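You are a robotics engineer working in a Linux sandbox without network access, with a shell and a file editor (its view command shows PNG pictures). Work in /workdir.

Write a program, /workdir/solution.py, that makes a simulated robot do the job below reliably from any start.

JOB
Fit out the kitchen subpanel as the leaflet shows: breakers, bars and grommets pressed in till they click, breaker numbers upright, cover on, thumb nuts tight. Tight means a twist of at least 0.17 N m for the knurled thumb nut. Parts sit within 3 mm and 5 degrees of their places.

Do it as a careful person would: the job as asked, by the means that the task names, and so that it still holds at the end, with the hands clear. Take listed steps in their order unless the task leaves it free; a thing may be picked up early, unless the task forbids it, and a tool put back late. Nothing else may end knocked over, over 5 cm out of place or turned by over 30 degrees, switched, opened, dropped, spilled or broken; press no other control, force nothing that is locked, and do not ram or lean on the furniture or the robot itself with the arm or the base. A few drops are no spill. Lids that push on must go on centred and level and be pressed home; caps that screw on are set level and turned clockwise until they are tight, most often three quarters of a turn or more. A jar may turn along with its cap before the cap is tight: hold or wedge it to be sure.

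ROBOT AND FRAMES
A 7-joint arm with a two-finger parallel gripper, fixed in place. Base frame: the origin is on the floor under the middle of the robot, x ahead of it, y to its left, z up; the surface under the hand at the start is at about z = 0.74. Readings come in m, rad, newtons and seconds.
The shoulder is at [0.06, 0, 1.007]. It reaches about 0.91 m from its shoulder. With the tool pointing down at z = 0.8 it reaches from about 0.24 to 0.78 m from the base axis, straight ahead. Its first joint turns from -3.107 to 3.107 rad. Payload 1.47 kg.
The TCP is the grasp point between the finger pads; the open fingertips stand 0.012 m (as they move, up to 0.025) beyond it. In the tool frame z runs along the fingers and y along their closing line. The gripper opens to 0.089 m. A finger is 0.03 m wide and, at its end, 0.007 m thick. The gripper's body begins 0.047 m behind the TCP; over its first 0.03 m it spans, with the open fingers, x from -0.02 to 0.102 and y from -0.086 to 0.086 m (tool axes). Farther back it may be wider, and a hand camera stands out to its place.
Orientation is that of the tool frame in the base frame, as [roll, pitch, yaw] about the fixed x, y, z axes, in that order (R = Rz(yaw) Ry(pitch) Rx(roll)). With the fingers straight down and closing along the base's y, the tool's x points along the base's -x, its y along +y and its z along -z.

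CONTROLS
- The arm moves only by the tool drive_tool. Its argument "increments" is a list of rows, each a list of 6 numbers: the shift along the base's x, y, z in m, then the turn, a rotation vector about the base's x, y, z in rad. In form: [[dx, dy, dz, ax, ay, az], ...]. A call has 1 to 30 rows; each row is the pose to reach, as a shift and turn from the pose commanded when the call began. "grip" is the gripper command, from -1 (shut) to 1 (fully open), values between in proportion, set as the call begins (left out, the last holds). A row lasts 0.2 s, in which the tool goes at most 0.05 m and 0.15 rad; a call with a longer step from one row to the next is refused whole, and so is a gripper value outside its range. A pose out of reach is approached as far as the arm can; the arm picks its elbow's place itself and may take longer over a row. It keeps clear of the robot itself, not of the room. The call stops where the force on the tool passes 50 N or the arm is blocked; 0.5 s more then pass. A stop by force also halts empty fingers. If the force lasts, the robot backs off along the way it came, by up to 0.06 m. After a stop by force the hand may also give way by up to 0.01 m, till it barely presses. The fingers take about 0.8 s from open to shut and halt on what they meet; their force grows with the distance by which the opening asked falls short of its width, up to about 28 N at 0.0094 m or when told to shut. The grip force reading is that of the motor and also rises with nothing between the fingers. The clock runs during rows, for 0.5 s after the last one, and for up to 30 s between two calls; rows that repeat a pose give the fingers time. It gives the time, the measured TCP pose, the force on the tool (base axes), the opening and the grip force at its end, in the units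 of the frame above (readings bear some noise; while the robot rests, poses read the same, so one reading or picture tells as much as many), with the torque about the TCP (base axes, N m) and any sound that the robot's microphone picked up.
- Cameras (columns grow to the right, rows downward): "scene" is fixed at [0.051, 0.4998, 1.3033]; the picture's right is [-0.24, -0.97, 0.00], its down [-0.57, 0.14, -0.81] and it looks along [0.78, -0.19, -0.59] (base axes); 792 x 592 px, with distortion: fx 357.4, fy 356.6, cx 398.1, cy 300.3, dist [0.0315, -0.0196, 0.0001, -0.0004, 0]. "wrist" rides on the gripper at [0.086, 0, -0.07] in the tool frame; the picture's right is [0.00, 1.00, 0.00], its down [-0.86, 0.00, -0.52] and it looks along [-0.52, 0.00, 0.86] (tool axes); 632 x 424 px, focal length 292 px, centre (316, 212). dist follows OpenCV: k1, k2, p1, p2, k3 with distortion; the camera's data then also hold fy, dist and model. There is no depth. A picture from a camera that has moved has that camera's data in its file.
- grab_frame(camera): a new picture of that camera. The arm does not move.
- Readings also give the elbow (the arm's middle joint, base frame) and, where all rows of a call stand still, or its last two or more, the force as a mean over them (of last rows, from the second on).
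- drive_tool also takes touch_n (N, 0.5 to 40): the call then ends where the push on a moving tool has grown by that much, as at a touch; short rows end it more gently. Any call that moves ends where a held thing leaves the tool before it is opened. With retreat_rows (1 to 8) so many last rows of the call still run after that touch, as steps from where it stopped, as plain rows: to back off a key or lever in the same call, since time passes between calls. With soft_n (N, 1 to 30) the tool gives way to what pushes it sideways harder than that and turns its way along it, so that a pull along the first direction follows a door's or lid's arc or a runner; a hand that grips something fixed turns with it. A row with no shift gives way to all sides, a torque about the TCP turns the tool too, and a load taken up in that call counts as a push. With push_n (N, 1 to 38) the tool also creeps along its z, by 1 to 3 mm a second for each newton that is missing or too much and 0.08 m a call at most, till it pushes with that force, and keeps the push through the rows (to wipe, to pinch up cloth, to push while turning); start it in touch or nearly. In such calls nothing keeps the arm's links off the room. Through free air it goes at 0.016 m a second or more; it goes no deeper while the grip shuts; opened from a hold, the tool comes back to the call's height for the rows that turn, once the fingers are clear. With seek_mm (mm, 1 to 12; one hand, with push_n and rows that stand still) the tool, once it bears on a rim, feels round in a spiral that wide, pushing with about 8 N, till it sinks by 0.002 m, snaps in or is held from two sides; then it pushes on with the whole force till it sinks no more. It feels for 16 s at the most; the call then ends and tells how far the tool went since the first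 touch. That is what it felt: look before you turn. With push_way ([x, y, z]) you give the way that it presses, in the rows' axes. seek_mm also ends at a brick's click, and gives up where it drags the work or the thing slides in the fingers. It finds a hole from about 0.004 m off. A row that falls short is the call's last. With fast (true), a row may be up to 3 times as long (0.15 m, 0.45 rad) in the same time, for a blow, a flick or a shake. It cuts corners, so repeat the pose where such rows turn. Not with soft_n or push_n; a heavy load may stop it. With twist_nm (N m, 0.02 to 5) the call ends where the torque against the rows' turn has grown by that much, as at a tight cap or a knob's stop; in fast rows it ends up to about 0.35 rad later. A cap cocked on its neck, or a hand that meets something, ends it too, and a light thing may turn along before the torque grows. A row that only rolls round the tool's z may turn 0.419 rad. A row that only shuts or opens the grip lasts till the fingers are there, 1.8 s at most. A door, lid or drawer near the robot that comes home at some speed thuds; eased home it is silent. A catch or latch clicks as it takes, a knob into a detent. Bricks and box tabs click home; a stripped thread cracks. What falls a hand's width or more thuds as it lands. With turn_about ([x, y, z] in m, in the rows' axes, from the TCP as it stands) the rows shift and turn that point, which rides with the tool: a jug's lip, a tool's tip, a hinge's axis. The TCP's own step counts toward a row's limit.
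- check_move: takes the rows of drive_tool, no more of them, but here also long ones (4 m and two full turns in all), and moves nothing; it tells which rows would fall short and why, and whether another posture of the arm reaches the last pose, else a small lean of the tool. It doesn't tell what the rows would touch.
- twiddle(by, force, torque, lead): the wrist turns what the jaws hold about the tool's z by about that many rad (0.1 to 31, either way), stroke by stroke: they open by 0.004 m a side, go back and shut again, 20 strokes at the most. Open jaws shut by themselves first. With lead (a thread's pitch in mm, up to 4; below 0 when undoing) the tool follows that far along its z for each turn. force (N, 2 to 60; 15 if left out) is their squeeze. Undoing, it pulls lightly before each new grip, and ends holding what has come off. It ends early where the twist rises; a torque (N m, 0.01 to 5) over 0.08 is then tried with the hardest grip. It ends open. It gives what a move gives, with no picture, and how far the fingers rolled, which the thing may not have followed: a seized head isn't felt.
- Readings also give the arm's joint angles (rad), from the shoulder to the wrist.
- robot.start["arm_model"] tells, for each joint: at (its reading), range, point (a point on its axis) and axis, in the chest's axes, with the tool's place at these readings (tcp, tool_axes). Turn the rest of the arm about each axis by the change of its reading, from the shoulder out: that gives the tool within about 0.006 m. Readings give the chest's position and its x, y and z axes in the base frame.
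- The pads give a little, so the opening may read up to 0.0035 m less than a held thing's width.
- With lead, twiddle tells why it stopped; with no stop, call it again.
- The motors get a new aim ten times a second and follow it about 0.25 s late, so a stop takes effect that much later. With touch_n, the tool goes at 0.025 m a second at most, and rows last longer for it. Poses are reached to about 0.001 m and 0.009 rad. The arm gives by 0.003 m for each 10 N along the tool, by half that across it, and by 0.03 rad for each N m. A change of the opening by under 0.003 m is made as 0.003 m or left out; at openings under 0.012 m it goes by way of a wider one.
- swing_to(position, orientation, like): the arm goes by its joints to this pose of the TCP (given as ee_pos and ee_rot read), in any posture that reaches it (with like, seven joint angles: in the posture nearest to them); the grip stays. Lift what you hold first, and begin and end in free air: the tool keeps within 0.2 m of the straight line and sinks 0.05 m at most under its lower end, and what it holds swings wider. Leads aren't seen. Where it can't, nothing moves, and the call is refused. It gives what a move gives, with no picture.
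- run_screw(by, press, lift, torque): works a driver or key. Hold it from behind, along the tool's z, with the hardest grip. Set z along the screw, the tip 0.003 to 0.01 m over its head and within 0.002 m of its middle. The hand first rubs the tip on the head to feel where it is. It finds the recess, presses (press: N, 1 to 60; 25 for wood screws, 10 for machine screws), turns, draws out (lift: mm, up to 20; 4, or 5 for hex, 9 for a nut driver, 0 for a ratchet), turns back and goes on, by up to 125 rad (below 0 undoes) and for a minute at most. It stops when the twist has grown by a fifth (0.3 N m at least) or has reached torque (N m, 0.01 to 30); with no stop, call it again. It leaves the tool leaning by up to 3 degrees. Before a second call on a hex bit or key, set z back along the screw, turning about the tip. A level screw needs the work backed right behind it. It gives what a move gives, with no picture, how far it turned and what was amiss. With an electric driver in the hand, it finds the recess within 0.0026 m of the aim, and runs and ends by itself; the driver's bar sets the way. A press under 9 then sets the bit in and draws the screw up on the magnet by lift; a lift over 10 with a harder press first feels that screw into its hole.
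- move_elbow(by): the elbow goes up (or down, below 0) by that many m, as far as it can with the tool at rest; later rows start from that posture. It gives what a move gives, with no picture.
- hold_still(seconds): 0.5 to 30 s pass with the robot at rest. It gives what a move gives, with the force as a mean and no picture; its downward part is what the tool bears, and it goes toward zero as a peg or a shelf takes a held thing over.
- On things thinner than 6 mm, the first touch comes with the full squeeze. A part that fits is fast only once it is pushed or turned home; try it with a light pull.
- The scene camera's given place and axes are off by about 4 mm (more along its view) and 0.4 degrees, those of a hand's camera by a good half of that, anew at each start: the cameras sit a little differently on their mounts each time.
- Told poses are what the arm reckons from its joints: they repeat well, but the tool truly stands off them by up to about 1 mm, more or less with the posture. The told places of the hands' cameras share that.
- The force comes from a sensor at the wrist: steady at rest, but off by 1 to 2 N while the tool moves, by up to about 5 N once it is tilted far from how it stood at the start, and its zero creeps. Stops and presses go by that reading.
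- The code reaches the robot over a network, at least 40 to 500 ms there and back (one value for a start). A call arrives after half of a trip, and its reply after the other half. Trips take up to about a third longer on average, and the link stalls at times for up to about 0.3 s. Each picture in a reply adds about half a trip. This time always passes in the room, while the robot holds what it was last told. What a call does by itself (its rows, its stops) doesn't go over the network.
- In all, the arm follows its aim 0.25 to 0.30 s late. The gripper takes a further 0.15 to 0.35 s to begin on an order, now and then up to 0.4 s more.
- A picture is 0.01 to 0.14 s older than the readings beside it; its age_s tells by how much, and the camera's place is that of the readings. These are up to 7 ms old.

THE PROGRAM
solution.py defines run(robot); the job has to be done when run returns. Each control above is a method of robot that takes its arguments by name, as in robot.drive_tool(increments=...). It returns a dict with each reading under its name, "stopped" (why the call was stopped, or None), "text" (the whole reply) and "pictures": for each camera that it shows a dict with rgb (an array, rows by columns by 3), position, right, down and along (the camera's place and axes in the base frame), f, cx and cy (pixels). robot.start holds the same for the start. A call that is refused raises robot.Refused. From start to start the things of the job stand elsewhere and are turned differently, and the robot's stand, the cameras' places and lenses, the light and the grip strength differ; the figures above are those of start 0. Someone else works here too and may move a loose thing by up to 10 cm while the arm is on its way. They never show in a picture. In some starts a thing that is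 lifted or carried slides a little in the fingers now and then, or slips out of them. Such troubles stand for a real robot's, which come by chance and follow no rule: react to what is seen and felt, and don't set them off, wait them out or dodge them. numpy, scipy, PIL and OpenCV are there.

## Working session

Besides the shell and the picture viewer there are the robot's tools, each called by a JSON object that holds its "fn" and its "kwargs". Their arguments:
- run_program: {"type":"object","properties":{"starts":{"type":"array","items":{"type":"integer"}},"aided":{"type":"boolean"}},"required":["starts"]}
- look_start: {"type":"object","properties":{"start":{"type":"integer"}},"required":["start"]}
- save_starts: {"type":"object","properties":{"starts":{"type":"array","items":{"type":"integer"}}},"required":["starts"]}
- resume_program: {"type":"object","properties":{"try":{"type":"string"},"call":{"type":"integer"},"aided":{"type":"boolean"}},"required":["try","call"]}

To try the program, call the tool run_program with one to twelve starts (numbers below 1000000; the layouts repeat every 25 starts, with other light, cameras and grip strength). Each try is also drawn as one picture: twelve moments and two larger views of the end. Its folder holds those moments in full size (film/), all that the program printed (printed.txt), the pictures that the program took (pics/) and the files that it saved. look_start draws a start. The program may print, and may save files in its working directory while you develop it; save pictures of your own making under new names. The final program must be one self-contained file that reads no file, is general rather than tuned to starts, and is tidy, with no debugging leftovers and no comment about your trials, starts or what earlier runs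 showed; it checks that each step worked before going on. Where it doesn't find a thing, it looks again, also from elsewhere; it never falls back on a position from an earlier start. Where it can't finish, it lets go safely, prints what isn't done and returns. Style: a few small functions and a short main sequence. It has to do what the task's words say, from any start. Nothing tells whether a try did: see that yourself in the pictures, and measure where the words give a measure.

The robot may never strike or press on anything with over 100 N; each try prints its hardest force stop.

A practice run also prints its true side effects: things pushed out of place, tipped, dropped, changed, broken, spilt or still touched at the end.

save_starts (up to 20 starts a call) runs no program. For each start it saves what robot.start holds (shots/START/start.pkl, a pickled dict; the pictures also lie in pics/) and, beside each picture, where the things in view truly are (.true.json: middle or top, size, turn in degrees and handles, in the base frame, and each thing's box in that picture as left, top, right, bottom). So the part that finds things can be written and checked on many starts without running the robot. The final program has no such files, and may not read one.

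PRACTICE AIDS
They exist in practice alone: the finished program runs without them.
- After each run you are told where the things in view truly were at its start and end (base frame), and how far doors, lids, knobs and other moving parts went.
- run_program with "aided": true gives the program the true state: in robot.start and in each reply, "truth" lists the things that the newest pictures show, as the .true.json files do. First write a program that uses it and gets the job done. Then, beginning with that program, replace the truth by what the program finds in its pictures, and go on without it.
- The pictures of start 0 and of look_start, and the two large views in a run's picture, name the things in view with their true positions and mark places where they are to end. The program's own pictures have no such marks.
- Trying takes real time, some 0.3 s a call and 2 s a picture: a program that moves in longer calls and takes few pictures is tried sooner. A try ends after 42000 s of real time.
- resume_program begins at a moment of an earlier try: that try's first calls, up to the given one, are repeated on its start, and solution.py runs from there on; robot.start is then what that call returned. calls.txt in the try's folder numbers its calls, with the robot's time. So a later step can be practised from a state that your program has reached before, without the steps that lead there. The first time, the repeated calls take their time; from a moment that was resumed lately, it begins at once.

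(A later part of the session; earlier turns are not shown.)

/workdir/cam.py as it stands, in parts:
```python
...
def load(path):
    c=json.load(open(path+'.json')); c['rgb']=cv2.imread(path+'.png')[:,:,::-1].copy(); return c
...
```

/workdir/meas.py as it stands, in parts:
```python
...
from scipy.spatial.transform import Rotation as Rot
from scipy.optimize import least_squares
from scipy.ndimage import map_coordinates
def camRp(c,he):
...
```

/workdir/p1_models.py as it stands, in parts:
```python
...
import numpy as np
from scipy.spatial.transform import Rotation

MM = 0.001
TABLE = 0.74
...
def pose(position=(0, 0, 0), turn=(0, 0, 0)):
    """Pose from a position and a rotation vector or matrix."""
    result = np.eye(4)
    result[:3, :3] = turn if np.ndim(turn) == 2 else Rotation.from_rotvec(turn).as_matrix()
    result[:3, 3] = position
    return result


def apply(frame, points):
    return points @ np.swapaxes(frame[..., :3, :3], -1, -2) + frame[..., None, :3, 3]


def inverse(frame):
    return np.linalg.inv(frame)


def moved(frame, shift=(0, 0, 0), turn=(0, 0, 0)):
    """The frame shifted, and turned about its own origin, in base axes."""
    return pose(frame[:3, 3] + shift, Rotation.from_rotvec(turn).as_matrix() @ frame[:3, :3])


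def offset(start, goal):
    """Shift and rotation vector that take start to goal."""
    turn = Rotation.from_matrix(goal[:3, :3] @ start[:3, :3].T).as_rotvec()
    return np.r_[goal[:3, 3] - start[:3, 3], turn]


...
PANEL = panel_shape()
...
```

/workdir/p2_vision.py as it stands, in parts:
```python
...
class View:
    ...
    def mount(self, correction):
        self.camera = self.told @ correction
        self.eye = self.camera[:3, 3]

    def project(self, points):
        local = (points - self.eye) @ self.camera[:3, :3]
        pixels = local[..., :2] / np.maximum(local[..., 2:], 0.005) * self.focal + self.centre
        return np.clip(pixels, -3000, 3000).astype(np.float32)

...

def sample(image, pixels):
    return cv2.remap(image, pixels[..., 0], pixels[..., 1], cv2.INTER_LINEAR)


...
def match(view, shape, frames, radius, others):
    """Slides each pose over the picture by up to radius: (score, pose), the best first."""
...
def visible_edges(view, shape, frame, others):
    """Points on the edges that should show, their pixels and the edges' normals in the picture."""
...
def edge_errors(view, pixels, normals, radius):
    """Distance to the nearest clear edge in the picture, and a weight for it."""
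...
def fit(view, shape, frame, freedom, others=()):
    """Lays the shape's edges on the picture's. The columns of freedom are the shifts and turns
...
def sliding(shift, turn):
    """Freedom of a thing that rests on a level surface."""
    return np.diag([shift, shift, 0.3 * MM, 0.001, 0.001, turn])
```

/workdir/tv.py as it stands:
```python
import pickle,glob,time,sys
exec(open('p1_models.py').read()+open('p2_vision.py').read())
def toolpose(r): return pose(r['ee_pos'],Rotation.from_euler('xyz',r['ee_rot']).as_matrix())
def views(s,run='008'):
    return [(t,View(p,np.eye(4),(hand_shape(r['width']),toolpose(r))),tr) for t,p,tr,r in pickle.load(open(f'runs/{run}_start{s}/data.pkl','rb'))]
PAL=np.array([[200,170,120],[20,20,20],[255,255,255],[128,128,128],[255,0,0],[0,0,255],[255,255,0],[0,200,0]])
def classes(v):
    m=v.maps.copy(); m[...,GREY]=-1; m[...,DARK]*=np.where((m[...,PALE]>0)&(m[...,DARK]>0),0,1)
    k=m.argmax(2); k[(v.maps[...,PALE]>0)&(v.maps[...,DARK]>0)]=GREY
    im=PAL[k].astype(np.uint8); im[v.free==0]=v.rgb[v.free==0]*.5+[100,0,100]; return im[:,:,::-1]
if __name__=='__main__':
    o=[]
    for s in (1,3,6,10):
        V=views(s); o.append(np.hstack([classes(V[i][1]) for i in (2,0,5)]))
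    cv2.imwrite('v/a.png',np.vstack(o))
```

View /workdir/start0/pics/000_scene.png

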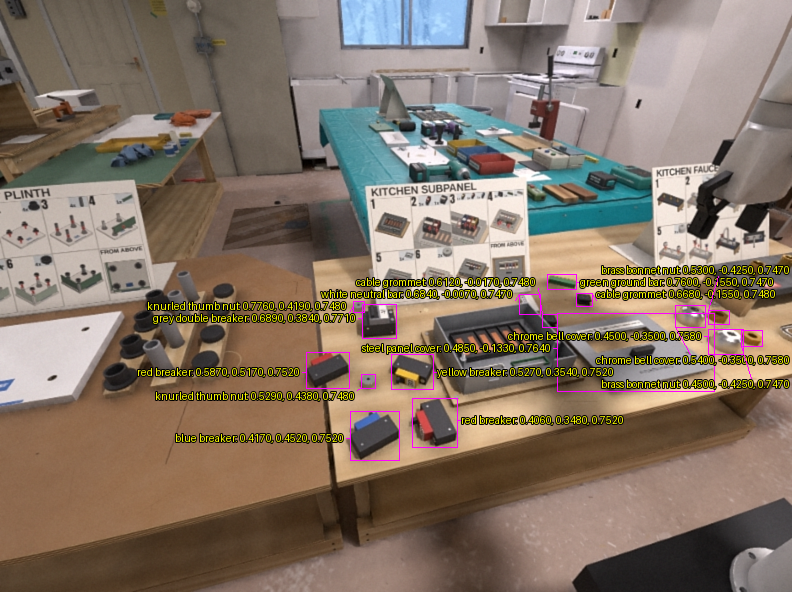

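```bash
cd /workdir && python3 -c "
import pickle,numpy as np,cv2
d=pickle.load(open('runs/008_start3/data.pkl','rb'))
for t,p,tr,r in d[:1]:
    print(t,[k for k in p]); 
    for x in tr: print(x)
    print(r['text'])
ims=[p['rgb'][:,:,::-1] for t,p,tr,r in d]
print([t for t,*_ in d])
ims+= [ims[0]*0]*(12-len(ims))
cv2.imwrite('v/a.png',np.vstack([np.hstack(ims[i:i+3]) for i in (0,3,6,9)]))
"; cat fb.py; cat solution.py | sed -n 1,200p | tail -60; ls runs/008_start3 runs/008_start3/pics | head -50
```

```text
survey ['position', 'right', 'down', 'along', 'f', 'cx', 'cy', 'age_s', 'rgb']
{'name': 'steel panel cover', 'centre': [0.437, 0.178, 0.764], 'size': [0.236, 0.186, 0.024], 'yaw': -45.0, 'tilt': 0, 'foot_top_z': [0.752, 0.776]}
{'name': 'grey double breaker', 'centre': [0.202, 0.67, 0.771], 'size': [0.052, 0.075, 0.062], 'yaw': -65.0, 'tilt': 0, 'foot_top_z': [0.74, 0.802]}
{'name': 'red breaker', 'centre': [0.132, 0.568, 0.752], 'size': [0.024, 0.075, 0.062], 'yaw': -135.0, 'tilt': 90, 'foot_top_z': [0.74, 0.764]}
{'name': 'blue breaker', 'centre': [0.065, 0.716, 0.752], 'size': [0.024, 0.075, 0.062], 'yaw': 59.0, 'tilt': 90, 'foot_top_z': [0.74, 0.764]}
{'name': 'red breaker', 'centre': [0.211, 0.295, 0.771], 'size': [0.024, 0.075, 0.062], 'yaw': 61.0, 'tilt': 0, 'foot_top_z': [0.74, 0.802]}
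{'name': 'yellow breaker', 'centre': [-0.019, 0.534, 0.752], 'size': [0.024, 0.075, 0.062], 'yaw': -52.0, 'tilt': 90, 'foot_top_z': [0.74, 0.764]}
{'name': 'white neutral bar', 'centre': [0.669, 0.434, 0.747], 'size': [0.07, 0.014, 0.03], 'yaw': -45.0, 'tilt': 90, 'foot_top_z': [0.74, 0.754]}
{'name': 'green ground bar', 'centre': [0.536, 0.274, 0.747], 'size': [0.07, 0.014, 0.03], 'yaw': 152.0, 'tilt': 90, 'foot_top_z': [0.74, 0.754]}
{'name': 'cable grommet', 'centre': [0.625, 0.344, 0.748], 'size': [0.03, 0.017, 0.028], 'yaw': 47.0, 'tilt': 90, 'foot_top_z': [0.74, 0.757]}
{'name': 'cable grommet', 'centre': [0.644, 0.244, 0.748], 'size': [0.03, 0.017, 0.028], 'yaw': -124.0, 'tilt': 90, 'foot_top_z': [0.74, 0.757]}
{'name': 'knurled thumb nut', 'centre': [0.457, 0.337, 0.748], 'size': [0.025, 0.025, 0.016], 'yaw': -170.0, 'tilt': 0, 'foot_top_z': [0.74, 0.756]}
{'name': 'knurled thumb nut', 'centre': [0.074, 0.508, 0.748], 'size': [0.025, 0.025, 0.016], 'yaw': -117.0, 'tilt': 0, 'foot_top_z': [0.74, 0.756]}
{'name': 'chrome bell cover', 'centre': [0.629, 0.064, 0.758], 'size': [0.049, 0.049, 0.036], 'yaw': -45.0, 'tilt': 0, 'foot_top_z': [0.74, 0.776]}
{'name': 'chrome bell cover', 'centre': [0.566, 0.0, 0.758], 'size': [0.049, 0.049, 0.036], 'yaw': -45.0, 'tilt': 0, 'foot_top_z': [0.74, 0.776]}
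{'name': 'brass bonnet nut', 'centre': [0.675, 0.004, 0.747], 'size': [0.034, 0.039, 0.015], 'yaw': -45.0, 'tilt': 0, 'foot_top_z': [0.74, 0.755]}
{'name': 'ribbed spout collar', 'centre': [0.732, 0.074, 0.755], 'size': [0.037, 0.038, 0.03], 'yaw': -45.0, 'tilt': 0, 'foot_top_z': [0.74, 0.77]}
clock: 4.4
ee_pos: [0.4569, 0.2041, 0.9954]
ee_rot: [-3.142, -0.541, 0.782]
force: [0.1, -0.1, 0.2]
moment: [0.02, 0.01, 0.02]
width: 0.0887
finger_force: 0.0
joint angles: [0.436, -0.408, -0.005, 2.555, 0.368, 0.51, -0.63]
elbow: [-0.0021, -0.0289, 1.2972]
chest position: [-0.0001, 0.0001, 1.007]
chest axes: [[1.0, 0.0, 0.0], [0.0, 1.0, 0.0], [0.0, 0.0, 1.0]]
['survey', 'survey', 'survey', 'cal', 'cal', 'grommet', 'grommet', 'bar', 'breaker', 'thumb', 'cover']
import numpy as np, cv2
def project(c,P):
    P=np.asarray(P,float).reshape(-1,3)-np.array(c['position'])
    x=P@np.array(c['right']); y=P@np.array(c['down']); z=np.maximum(P@np.array(c['along']),1e-3)
    x=np.clip(x/z,-1.6,1.6);y=np.clip(y/z,-1.6,1.6)
    if 'dist' in c:
        k1,k2,p1,p2,k3=c['dist']; r=np.minimum(x*x+y*y,2); s=1+k1*r+k2*r*r+k3*r**3
        x,y=x*s,y*s
    return np.c_[x*c['f']+c['cx']-.5,y*c.get('fy',c['f'])+c['cy']-.5]
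def find_box(c):
    res=.003; gx,gy=np.meshgrid(np.arange(-.3,.95,res),np.arange(-.8,.8,res))
    uv=project(c,np.c_[gx.ravel(),gy.ravel(),np.full(gx.size,.762)]).reshape(*gx.shape,2).astype(np.float32)
    im=c['rgb'].astype(np.float32); f=(im[...,0]-im[...,2])/(im[...,0]+im[...,2]+20)
    top=cv2.remap(f,uv[...,0],uv[...,1],cv2.INTER_LINEAR)
    top=np.clip(top-cv2.GaussianBlur(top,(0,0),4),-.12,.12)
    tx,ty=np.meshgrid(*[np.arange(-35,36)*3.]*2); best=(-1,)
    for a in np.radians(np.arange(-90,90,4)):
        X=tx*np.cos(a)+ty*np.sin(a); Y=-tx*np.sin(a)+ty*np.cos(a)
        t=((np.abs(X%28-14)<6)&(np.abs(X)<84)&(np.abs(Y)<25)).astype(np.float32); t-=cv2.GaussianBlur(t,(0,0),4)
        m=cv2.matchTemplate(top,t,cv2.TM_CCORR)/(t*t).sum(); j,i=np.unravel_index(m.argmax(),m.shape)
        if m[j,i]>best[0]: best=(m[j,i],gx[j+35,i+35],gy[j+35,i+35],a)
    s,x,y,a=best
    if -np.sin(a)*x+np.cos(a)*y<0: a+=np.pi
    return s,x+.025*np.sin(a),y-.025*np.cos(a),a
    if 'dist' in c:
        k1,k2,p1,p2,k3=c['dist']; r=np.minimum(x*x+y*y,2); s=1+k1*r+k2*r*r+k3*r**3
        x,y=x*s,y*s
    return np.c_[x*c['f']+c['cx']-.5,y*c.get('fy',c['f'])+c['cy']-.5]
def find_box(c):
    res=.003; gx,gy=np.meshgrid(np.arange(-.3,.95,res),np.arange(-.8,.8,res))
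    uv=project(c,np.c_[gx.ravel(),gy.ravel(),np.full(gx.size,.762)]).reshape(*gx.shape,2).astype(np.float32)
    im=c['rgb'].astype(np.float32); f=(im[...,0]-im[...,2])/(im[...,0]+im[...,2]+20)
    top=cv2.remap(f,uv[...,0],uv[...,1],cv2.INTER_LINEAR)
    top=np.clip(top-cv2.GaussianBlur(top,(0,0),4),-.12,.12)
    tx,ty=np.meshgrid(*[np.arange(-35,36)*3.]*2); best=(-1,)
    for a in np.radians(np.arange(-90,90,4)):
        X=tx*np.cos(a)+ty*np.sin(a); Y=-tx*np.sin(a)+ty*np.cos(a)
        t=((np.abs(X%28-14)<6)&(np.abs(X)<84)&(np.abs(Y)<25)).astype(np.float32); t-=cv2.GaussianBlur(t,(0,0),4)
        m=cv2.matchTemplate(top,t,cv2.TM_CCORR)/(t*t).sum(); j,i=np.unravel_index(m.argmax(),m.shape)
        if m[j,i]>best[0]: best=(m[j,i],gx[j+35,i+35],gy[j+35,i+35],a)
    s,x,y,a=best
    if -np.sin(a)*x+np.cos(a)*y<0: a+=np.pi
    return s,x+.025*np.sin(a),y-.025*np.cos(a),a
def hand(w):
    e=-.0299+np.sqrt(.055**2-(w/2-.009)**2); S=[]
    for s in(-1,1):
        for d in(0,.015,.03,.045,.06):
            for x in(-.015,0,.015): S+=[(x,s*w/2,e-d,0),(x,s*(w/2+.007+d*.56),e-d,0)]
        S+=[(0,s*.035,-.085,.022),(0,s*.02,-.065,.022),(0,s*.015,-.1,.035),(-.05,s*.035,-.081,.004),(-.05,s*.035,-.12,.004),(.095,s*.01,-.082,.022)]
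    S+=[(0,0,-.14,.04),(0,0,-.18,.045),(0,0,-.22,.045),(0,0,-.26,.05)]
    return np.array(S)
def run(robot):
    A=Arm(robot); A.v=False; st=robot.start; rng=np.random.default_rng(int(st['ee_pos'][0]*1e4)%1000)
    _,x,y,a=max(find_box(c) for c in st['pictures'].values()); a=np.round(a/(np.pi/4))*np.pi/4
    Rb=Rot.from_euler('z',a).as_matrix(); o=np.array([x,y,.74]); W=lambda *v:o+Rb@np.array(v,float); print('box',x,y,a)
    data=[]
    def snap(tag):
        r=robot.grab_frame(camera='wrist'); data.append((tag,r['pictures']['wrist'],r.get('truth'),{k:v for k,v in A.last.items() if k not in('pictures','truth')}))
    def clear(p,R):
        q,ok=A.k.ik(p,R); P=A.k.fk(q)[2][0]; H=hand(.089)
        S=np.r_[H[:,:3]@R.T+p,[P[5],(P[5]+P[3])/2]]; r=np.r_[H[:,3],.06,.06]; L=(S-o)@Rb
        leaf=(np.abs(L[:,0])<.3+r)&(L[:,1]+r>.15+.3*L[:,2])&(L[:,2]-r<.3)
        return ok[0] and not leaf.any() and (L[:,2]-r).min()>.075
    A.go(A.p+[0,0,.001])
    for X in (.28,0,-.28):
        c=W(X,0.02,.36); R=down(a-np.pi/2,np.radians(31)); A.swing(c-R@CAM_P,R); snap('survey')
    for h in (np.pi,0):
        R=down(a+h,0); A.swing(W(-.03*np.cos(h),0,.14),R); snap('cal')
    things={}
    for d in data:
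        for t in d[2]: things[(t['name'],tuple(t['centre']))]=t
    names=['grommet','grommet','bar','breaker','thumb','cover'];used=set()
    for n in names:
        c=[k for k in things if n in k[0] and 'bell' not in k[0] and k not in used]
        for _ in range(60):
            if not c: break
            k=c[rng.integers(len(c))]; tilt=np.radians(rng.choice([-30,0,0,30,55]) if n!='cover' else 10); q7=A.last['joint angles'][6]
            R=down(np.arctan2(k[1][1],k[1][0])+np.pi-np.clip(q7+rng.uniform(-1.2,1.2),-2.6,2.6),tilt); p=np.array([*k[1][:2],.86 if n!='cover' else .9])
            if clear(p,R):
                if A.swing(p,R): snap(n)
                used.add(k); break
    if st['pictures']['scene']['position'][2]<1.35:
        A.go(A.p+[0,0,.12]); e=np.array([.35,0,1.1]); al=unit(np.array([.1,st['pictures']['scene']['position'][1]*.7,1.4])-e); rt=unit(np.cross([0,0,1],al)); R=Rot.from_matrix(np.c_[rt,np.cross(al,rt),al]@CAM_R.T).as_matrix()
    pickle.dump(data,open('data.pkl','wb'))
runs/008_start3:
calls.txt
data.pkl
film
film.png
pics
printed.txt
solution.py

runs/008_start3/pics:
000_scene.json
000_scene.png
000_wrist.json
000_wrist.png
003_wrist.json
003_wrist.png
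006_wrist.json
006_wrist.png
008_wrist.json
008_wrist.png
010_wrist.json
010_wrist.png
013_wrist.json
013_wrist.png
016_wrist.json
016_wrist.png
019_wrist.json
019_wrist.png
021_wrist.json
021_wrist.png
024_wrist.json
024_wrist.png
026_wrist.json
026_wrist.png
029_wrist.json
029_wrist.png
```

View /workdir/v/a.png

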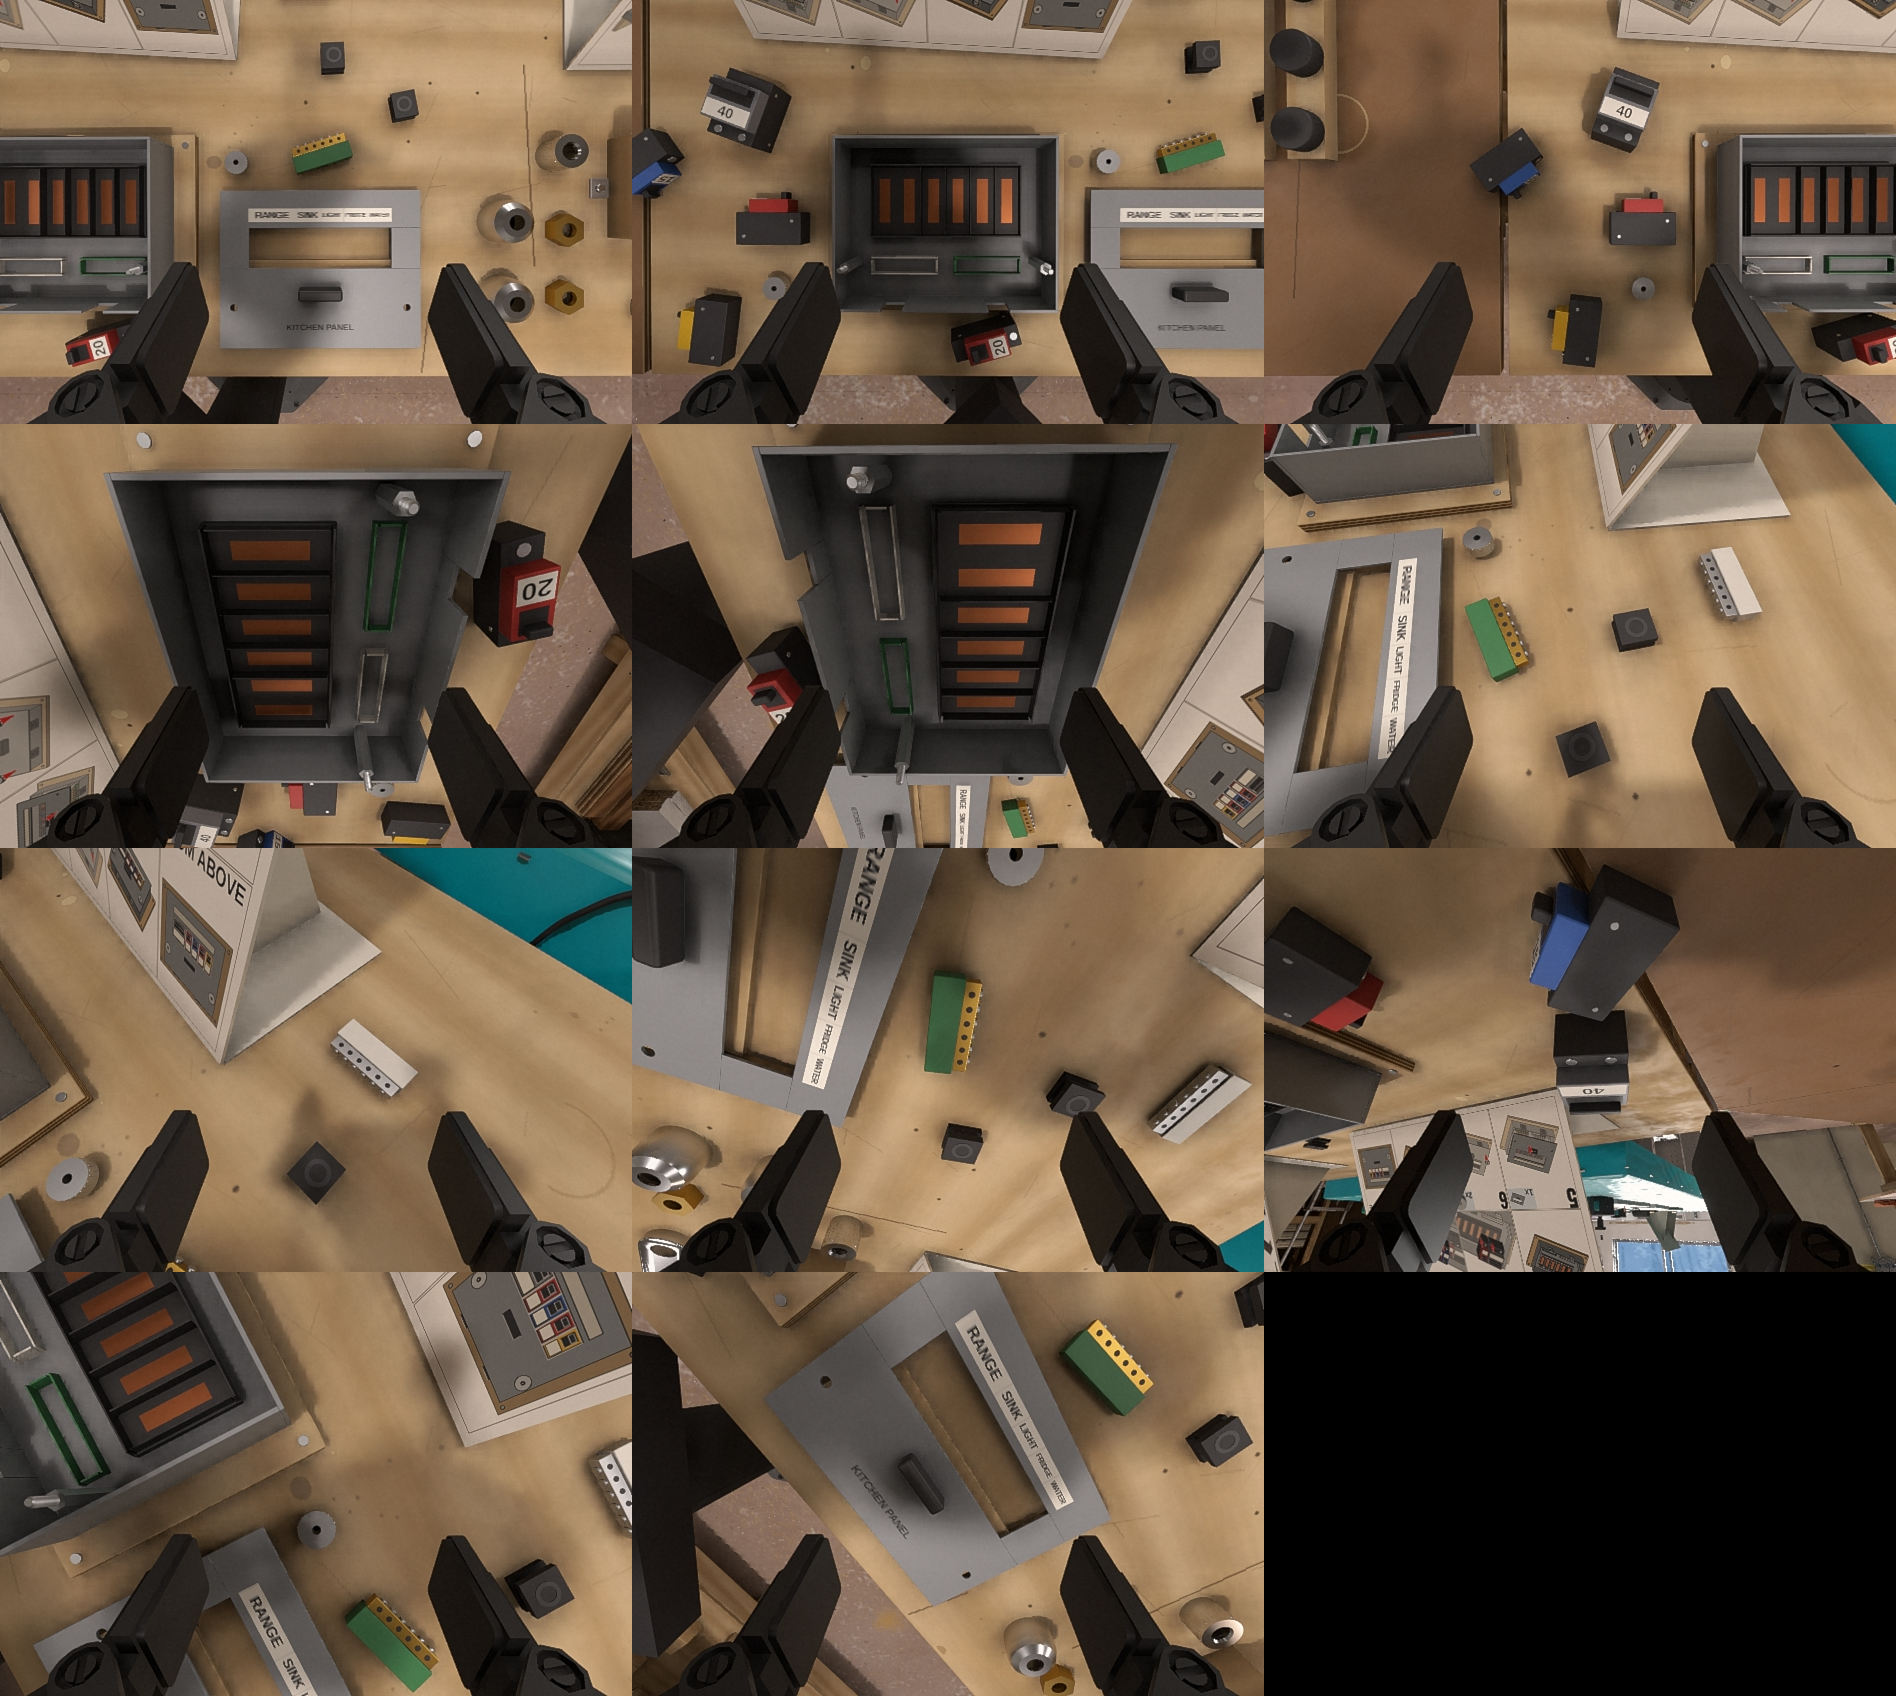

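```bash
cd /workdir && cat cam.py | head -30; python3 -c "
import pickle,numpy as np,json,glob,cv2
from fb import project
B=pickle.load(open('v/boxes.pkl','rb'))
print({k:np.round(v,3).tolist() for k,v in (B.items() if isinstance(B,dict) else enumerate(B))})
zs=set()
for s in range(25):
    st=pickle.load(open(f'shots/{s}/start.pkl','rb'))
    print(s,st['chest position'],st['ee_pos'],np.round(st['ee_rot'],2).tolist(),np.round(st['pictures']['scene']['position'],2).tolist())
    for f in glob.glob(f'shots/{s}/pics/*.true.json'):
        T=json.load(open(f)); T=T if isinstance(T,list) else T.get('things',T)
        for t in T: zs.add(t.get('foot_top_z',[0])[0])
print(zs)
"
```

```text
import numpy as np, cv2, pickle, json
def project(c,P):
    P=np.asarray(P,float).reshape(-1,3)-np.array(c['position'])
    x=P@np.array(c['right']); y=P@np.array(c['down']); z=P@np.array(c['along'])
    x/=z;y/=z
    if 'dist' in c:
        k1,k2,p1,p2,k3=c['dist']; r=x*x+y*y; s=1+k1*r+k2*r*r+k3*r**3
        x,y=x*s+2*p1*x*y+p2*(r+2*x*x),y*s+p1*(r+2*y*y)+2*p2*x*y
    return np.c_[x*c['f']+c['cx'],y*c.get('fy',c['f'])+c['cy']]
def load(path):
    c=json.load(open(path+'.json')); c['rgb']=cv2.imread(path+'.png')[:,:,::-1].copy(); return c
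def warp(c,o,ex,ey,w,h,res):
    u,v=np.meshgrid((np.arange(w)-w/2+.5)*res,(np.arange(h)-h/2+.5)*res)
    P=np.array(o)+u[...,None]*np.array(ex)+v[...,None]*np.array(ey)
    uv=project(c,P).reshape(h,w,2).astype(np.float32)
    return cv2.remap(c['rgb'],uv[...,0],uv[...,1],cv2.INTER_CUBIC)
{0: [0.542, 0.16, -1.571], 1: [0.384, 0.314, -0.803], 2: [0.488, 0.307, -1.571], 3: [0.271, 0.414, -0.733], 4: [0.587, 0.106, -1.571], 5: [0.345, 0.35, -0.803], 6: [0.276, 0.425, -0.803], 7: [0.261, 0.494, -0.803], 8: [0.446, 0.157, -1.571], 9: [0.336, 0.35, -0.803], 10: [0.539, 0.202, -1.571], 11: [0.273, 0.497, -0.803], 12: [0.497, 0.205, -1.571], 13: [0.537, -0.24, 3.944], 14: [0.276, 0.419, -0.803], 15: [0.44, 0.055, -1.571], 16: [0.491, 0.205, -1.571], 17: [0.273, 0.419, -0.803], 18: [0.273, 0.494, -0.803], 19: [0.276, 0.419, -0.803], 20: [0.542, 0.154, -1.571], 21: [0.306, 0.458, -0.803], 22: [0.342, 0.347, -0.803], 23: [0.44, 0.256, -1.571], 24: [0.485, 0.199, -1.571], 25: [0.539, 0.157, -1.571], 26: [0.339, 0.347, -0.803], 50: [0.545, 0.154, -1.571]}
0 [-0.0001, -0.0, 1.0071] [0.4454, -0.1376, 1.055] [3.14, 0.0, 3.14] [0.05, 0.5, 1.3]
1 [-0.0, -0.0, 1.007] [0.3921, 0.0062, 1.0774] [-3.14, 0.0, -3.14] [0.4, 0.5, 1.46]
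2 [-0.0001, -0.0001, 1.0071] [0.3866, -0.0626, 1.1081] [-3.14, 0.0, 3.14] [0.22, 0.5, 1.45]
3 [-0.0001, 0.0001, 1.007] [0.3912, 0.0266, 1.1144] [-3.14, 0.0, -3.14] [0.4, 0.5, 1.46]
4 [0.0001, 0.0, 1.0071] [0.4288, -0.019, 1.0157] [-3.14, 0.0, 3.14] [0.4, 0.5, 1.3]
5 [0.0001, -0.0, 1.007] [0.0722, 0.459, 1.108] [3.14, 0.0, -3.14] [0.05, 0.65, 1.46]
6 [0.0, -0.0, 1.0071] [0.3415, 0.3626, 1.0731] [-3.14, 0.0, 3.14] [0.4, 0.65, 1.3]
7 [-0.0001, -0.0001, 1.0071] [0.4083, 0.0894, 1.0764] [-3.14, 0.0, -3.14] [0.05, 0.65, 1.46]
8 [-0.0, -0.0001, 1.0071] [0.4301, -0.302, 1.0187] [3.14, 0.0, 3.14] [0.05, 0.5, 1.3]
9 [-0.0, 0.0, 1.0069] [0.1738, 0.3176, 1.0467] [-3.14, -0.0, 3.14] [0.4, 0.5, 1.46]
10 [0.0, -0.0, 1.0072] [0.4634, 0.1425, 1.0434] [3.14, 0.0, -3.14] [0.22, -0.5, 1.3]
11 [0.0, -0.0002, 1.0069] [0.2928, 0.4297, 1.0292] [-3.14, 0.0, 3.14] [0.4, 0.65, 1.3]
12 [-0.0001, -0.0001, 1.0072] [0.2692, 0.347, 1.0822] [3.14, 0.0, 3.14] [0.4, 0.5, 1.46]
13 [0.0001, 0.0001, 1.007] [0.1529, -0.4823, 1.0194] [-3.14, 0.0, 3.14] [0.4, -0.65, 1.3]
14 [0.0001, 0.0002, 1.007] [0.4035, 0.1012, 1.0698] [-3.14, 0.0, -3.14] [0.05, 0.65, 1.46]
15 [0.0001, -0.0002, 1.0072] [0.4514, -0.1002, 1.0391] [-3.14, 0.0, -3.14] [0.05, 0.65, 1.46]
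16 [-0.0, -0.0001, 1.0069] [0.3162, 0.3807, 1.0766] [3.14, -0.0, -3.14] [0.4, 0.65, 1.46]
17 [-0.0, -0.0001, 1.007] [0.3598, 0.1683, 1.094] [-3.14, 0.0, -3.14] [0.05, 0.5, 1.46]
18 [-0.0001, -0.0001, 1.0071] [-0.0096, 0.4208, 1.0914] [-3.14, 0.0, -3.14] [0.4, 0.65, 1.3]
19 [-0.0001, 0.0003, 1.007] [0.4208, 0.058, 1.0388] [-3.14, 0.0, 3.14] [0.22, 0.5, 1.46]
20 [-0.0002, -0.0001, 1.0072] [0.3912, 0.0764, 1.1062] [3.14, 0.0, 3.14] [0.05, 0.65, 1.46]
21 [-0.0001, 0.0, 1.0069] [0.3657, 0.2343, 1.084] [3.14, 0.0, -3.14] [0.4, 0.5, 1.46]
22 [0.0, 0.0001, 1.007] [0.1867, 0.3695, 1.0282] [-3.14, 0.0, -3.14] [0.22, 0.65, 1.46]
23 [0.0001, -0.0, 1.0069] [0.4487, 0.1138, 1.0099] [3.14, 0.0, -3.14] [0.22, 0.5, 1.46]
24 [0.0002, 0.0001, 1.007] [0.4488, -0.2895, 1.0136] [-3.14, 0.0, -3.14] [0.22, 0.5, 1.46]
{0.752, 0.74, 0.746}
```

```bash
cd /workdir && python3 - <<'E'
s=open('p2_vision.py').read()
s=s.replace("return np.clip(pixels, -3000, 3000).astype(np.float32)","return np.clip(pixels, -3000, 3000)")
s=s.replace("""def sample(image, pixels):
    return cv2.remap(image, pixels[..., 0], pixels[..., 1], cv2.INTER_LINEAR)""","""def sample(image, pixels):
    return cv2.remap(image, np.float32(pixels), None, cv2.INTER_LINEAR)""")
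s+='''

def calibrate(views, panel):
    """The panel's pose and the camera's seat on its mount that fit all the views together."""
    marks = []
    for view in views:
        _, own = fit(view, PANEL, panel, np.diag([3 * MM, 3 * MM, 2 * MM, 0.003, 0.003, 0.012]))
        points, pixels, normals = visible_edges(view, PANEL, own, ())
        errors, weights = edge_errors(view, pixels, normals, 1.5)
        marks.append((view, apply(inverse(own), points), pixels + errors[:, None] * normals,
                      normals * weights[:, None]))
    spread = np.array([10 * MM, 10 * MM, 2 * MM, 0.001, 0.001, 0.05] + [2 * MM] * 3 + [0.004] * 3)

    def residuals(scaled):
        shift, turn, *seat = (scaled * spread).reshape(4, 3)
        misses = [scaled]
        for view, points, pixels, normals in marks:
            view.mount(pose(*seat))
            misses.append(((view.project(apply(moved(panel, shift, turn), points)) - pixels) * normals).sum(1))
        return np.concatenate(misses)

    shift, turn, *seat = (least_squares(residuals, np.zeros(12), loss="soft_l1", f_scale=0.4).x * spread).reshape(4, 3)
    return moved(panel, shift, turn), pose(*seat)
'''
open('p2_vision.py','w').write(s)
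s=open('p1_models.py').read()
s=s.replace("from scipy.spatial","from scipy.optimize import least_squares\nfrom scipy.spatial")
open('p1_models.py','w').write(s)
E
cat > tv2.py <<'E'
from tv import *
B=pickle.load(open('v/boxes.pkl','rb'))
def draw(im,v,shape,frame,others=(),k=1,col=(0,255,0)):
    _,px,_=visible_edges(v,shape,frame,others)
    for p in px: cv2.circle(im,tuple(np.int32(((p+.5)*k-.5)*8)),4,col,-1,shift=3)
def bgr(v,k=1): return cv2.resize(v.rgb.astype(np.uint8)[:,:,::-1],None,fx=k,fy=k,interpolation=cv2.INTER_CUBIC)
if __name__=='__main__':
  o=[];C={}
  for s in (1,3,6,10):
    V=views(s); x,y,a=B[s]; t=time.time()
    fr=[pose((x,y,TABLE),Z*(a+d)) for d in np.radians(np.arange(-9,10,3))]
    m=match(V[1][1],PANEL,fr,.05,()); print(s,[round(k[0],2) for k in m],time.time()-t)
    sc,p=fit(V[1][1],PANEL,m[0][1],np.diag([5*MM,5*MM,2*MM,.002,.002,.03])); print(sc,offset(m[0][1],p).round(4),time.time()-t)
    vs=[V[i][1] for i in (1,3,4)]
    p2,mt=calibrate(vs,p); print(p2[:3,3].round(4),Rotation.from_matrix(p2[:3,:3]).as_euler('xyz',degrees=True).round(2),(offset(np.eye(4),mt)*1e3).round(2),time.time()-t)
    C[s]=p2,mt
    for i in range(5):
        V[i][1].mount(mt); sc,q=fit(V[i][1],PANEL,p2,sliding(2*MM,.01)); print('   ',i,round(sc,2),(offset(p2,q)*1e3).round(2))
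    r=[]
    for v in vs:
        im=bgr(v); draw(im,v,PANEL,p2); r.append(im)
    o.append(np.hstack(r))
  pickle.dump(C,open('v/cal.pkl','wb'))
  cv2.imwrite('v/a.png',np.vstack(o[:3]))
E
python3 tv2.py
```

```text
1 [0.51, 0.49, 0.49, 0.47, 0.47, 0.47, 0.41] 0.01964879035949707
0.7497721321530035 [-0.003  -0.0049  0.0008 -0.0009 -0.      0.0175] 0.16428375244140625
[0.342  0.3509 0.7401] [ 6.0e-02 -4.0e-02 -4.5e+01] [-0.46 -1.22  1.14  3.05 -1.62  0.31] 0.7038283348083496
    0 0.78 [ 0.07  0.24  0.03  0.1   0.21 -0.32]
    1 0.75 [-0.01  0.02 -0.23 -0.13 -0.09 -0.05]
    2 0.76 [-0.15 -0.12 -0.13  0.19  0.02  0.41]
    3 0.72 [-0.04  0.02 -0.08  0.33  0.19  0.57]
    4 0.72 [-0.03  0.01  0.06 -0.17 -0.27 -0.7 ]
3 [0.68, 0.64, 0.62, 0.58, 0.57, 0.52, 0.44] 0.015721559524536133
0.7806890184762381 [-0.0047 -0.0018  0.002  -0.0008 -0.0011  0.0002] 0.15124893188476562
[0.2722 0.4212 0.7411] [  0.05  -0.09 -44.79] [-0.85  0.63  0.76 -2.01 -3.62 -2.04] 0.6758530139923096
    0 0.81 [-0.91 -0.49 -0.26  0.01 -0.13  1.57]
    1 0.78 [-0.04  0.01  0.12 -0.14  0.   -1.24]
    2 0.81 [ 0.47 -0.05  0.36 -0.37 -0.81 -2.79]
    3 0.71 [-0.04 -0.01 -0.08 -0.   -0.19  0.9 ]
    4 0.7 [-0.02 -0.01 -0.01  0.38  0.08 -0.04]
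6 [0.62, 0.62, 0.59, 0.57, 0.57, 0.53, 0.52] 0.016750812530517578
0.7871833911362339 [ 0.0031  0.0025 -0.0018 -0.0006  0.0004  0.0129] 0.16002774238586426
[0.2717 0.4207 0.7408] [ 6.000e-02  1.000e-02 -4.474e+01] [-1.22 -0.03 -2.7   4.45  0.84 -8.  ] 0.7217371463775635
    0 0.75 [-0.8  -0.94 -0.59 -0.63 -0.66 -0.38]
    1 0.79 [-0.03  0.05 -0.04 -0.09 -0.06 -1.23]
    2 0.81 [ 1.46  0.26  0.5  -0.67 -0.8   0.7 ]
    3 0.69 [-0.01 -0.04  0.01  0.2  -0.17  0.58]
    4 0.69 [-0.01 -0.01 -0.06  0.23 -0.38  0.01]
10 [0.57, 0.55, 0.54, 0.54, 0.53, 0.53, 0.47] 0.01403498649597168
0.8036204745172023 [-0.0045 -0.0055 -0.0026  0.0003 -0.0006  0.0507] 0.14052772521972656
[0.5405 0.2042 0.7404] [ 1.300e-01  2.000e-02 -8.981e+01] [-0.75  0.78 -2.63 -4.03  2.67 -3.69] 0.6426448822021484
    0 0.81 [-1.23 -0.66 -0.31 -0.32 -0.07 -1.3 ]
    1 0.81 [-0.    0.02 -0.15 -0.    0.   -0.69]
    2 0.83 [ 1.18 -0.08 -0.06  0.11  0.12  0.59]
    3 0.74 [-0.02 -0.03  0.02 -0.15 -0.39  0.31]
    4 0.73 [-0.01  0.   -0.02  0.12 -0.19  0.29]
```

```bash
cd /workdir && sed -i 's/vs=\[V\[i\]\[1\] for i in (1,3,4)\]/vs=[V[i][1] for i in (1,3,4,0,2)]/; s/for v in vs:$/for v in vs[:3]:/' tv2.py && python3 tv2.py
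```

```text
1 [0.51, 0.49, 0.49, 0.47, 0.47, 0.47, 0.41] 0.01652359962463379
0.7497721321530035 [-0.003  -0.0049  0.0008 -0.0009 -0.      0.0175] 0.16802692413330078
[0.342  0.3509 0.7401] [  0.05  -0.05 -44.96] [-0.54 -1.21  1.12  3.1  -1.27 -0.43] 1.0369517803192139
    0 0.78 [-0.01  0.05 -0.03  0.06  0.13 -0.38]
    1 0.75 [ 0.02 -0.01 -0.24 -0.13 -0.09 -0.09]
    2 0.76 [ 0.04 -0.01 -0.07  0.1  -0.09  0.3 ]
    3 0.72 [-0.04  0.03 -0.08  0.37  0.14  0.59]
    4 0.72 [-0.04  0.02  0.07 -0.14 -0.28 -0.67]
3 [0.68, 0.64, 0.62, 0.58, 0.57, 0.52, 0.44] 0.015594482421875
0.7806890184762381 [-0.0047 -0.0018  0.002  -0.0008 -0.0011  0.0002] 0.15760517120361328
[0.2722 0.4212 0.7408] [  0.11  -0.1  -44.93] [-0.66  0.36  1.22 -2.42 -4.39  0.22] 1.0068700313568115
    0 0.81 [-0.38  0.12 -0.19  0.13  0.13  1.67]
    1 0.78 [ 0.01  0.2   0.02 -0.17  0.1  -1.03]
    2 0.81 [-0.01 -0.22  0.16 -0.21 -0.47 -2.43]
    3 0.71 [-0.1   0.03 -0.26 -0.06  0.16  0.79]
    4 0.7 [ 0.07 -0.03 -0.18  0.3  -0.    0.13]
6 [0.62, 0.62, 0.59, 0.57, 0.57, 0.53, 0.52] 0.016045808792114258
0.7871833911362339 [ 0.0031  0.0025 -0.0018 -0.0006  0.0004  0.0129] 0.14912724494934082
[0.2717 0.4208 0.7409] [ 1.400e-01  4.000e-02 -4.501e+01] [-0.6  -0.01 -2.66  4.42 -1.7  -3.67] 0.9721968173980713
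    0 0.75 [-0.21  0.16 -0.23 -0.15 -0.06  0.36]
    1 0.79 [-0.25  0.25 -0.16 -0.07  0.08 -0.57]
    2 0.82 [ 0.24 -0.23  0.   -0.12 -0.15  1.5 ]
    3 0.69 [-0.04 -0.05 -0.13 -0.05 -0.2   0.2 ]
    4 0.69 [ 0.11 -0.04 -0.2  -0.1  -0.35  0.03]
10 [0.57, 0.55, 0.54, 0.54, 0.53, 0.53, 0.47] 0.014938831329345703
0.8036204745172023 [-0.0045 -0.0055 -0.0026  0.0003 -0.0006  0.0507] 0.1585402488708496
[0.5405 0.2042 0.7402] [ 6.000e-02  4.000e-02 -9.007e+01] [-0.48  0.84 -2.74 -3.6   1.52  0.58] 1.069474458694458
    0 0.81 [ 0.01 -0.29 -0.01  0.2  -0.23 -0.77]
    1 0.81 [ 0.04  0.2  -0.    0.01 -0.05 -0.59]
    2 0.83 [ 0.04  0.07 -0.14  0.35 -0.04  0.55]
    3 0.74 [-0.06 -0.14  0.2  -0.59 -0.41  0.5 ]
    4 0.73 [-0.01  0.06  0.18 -0.03 -0.72  0.17]
```

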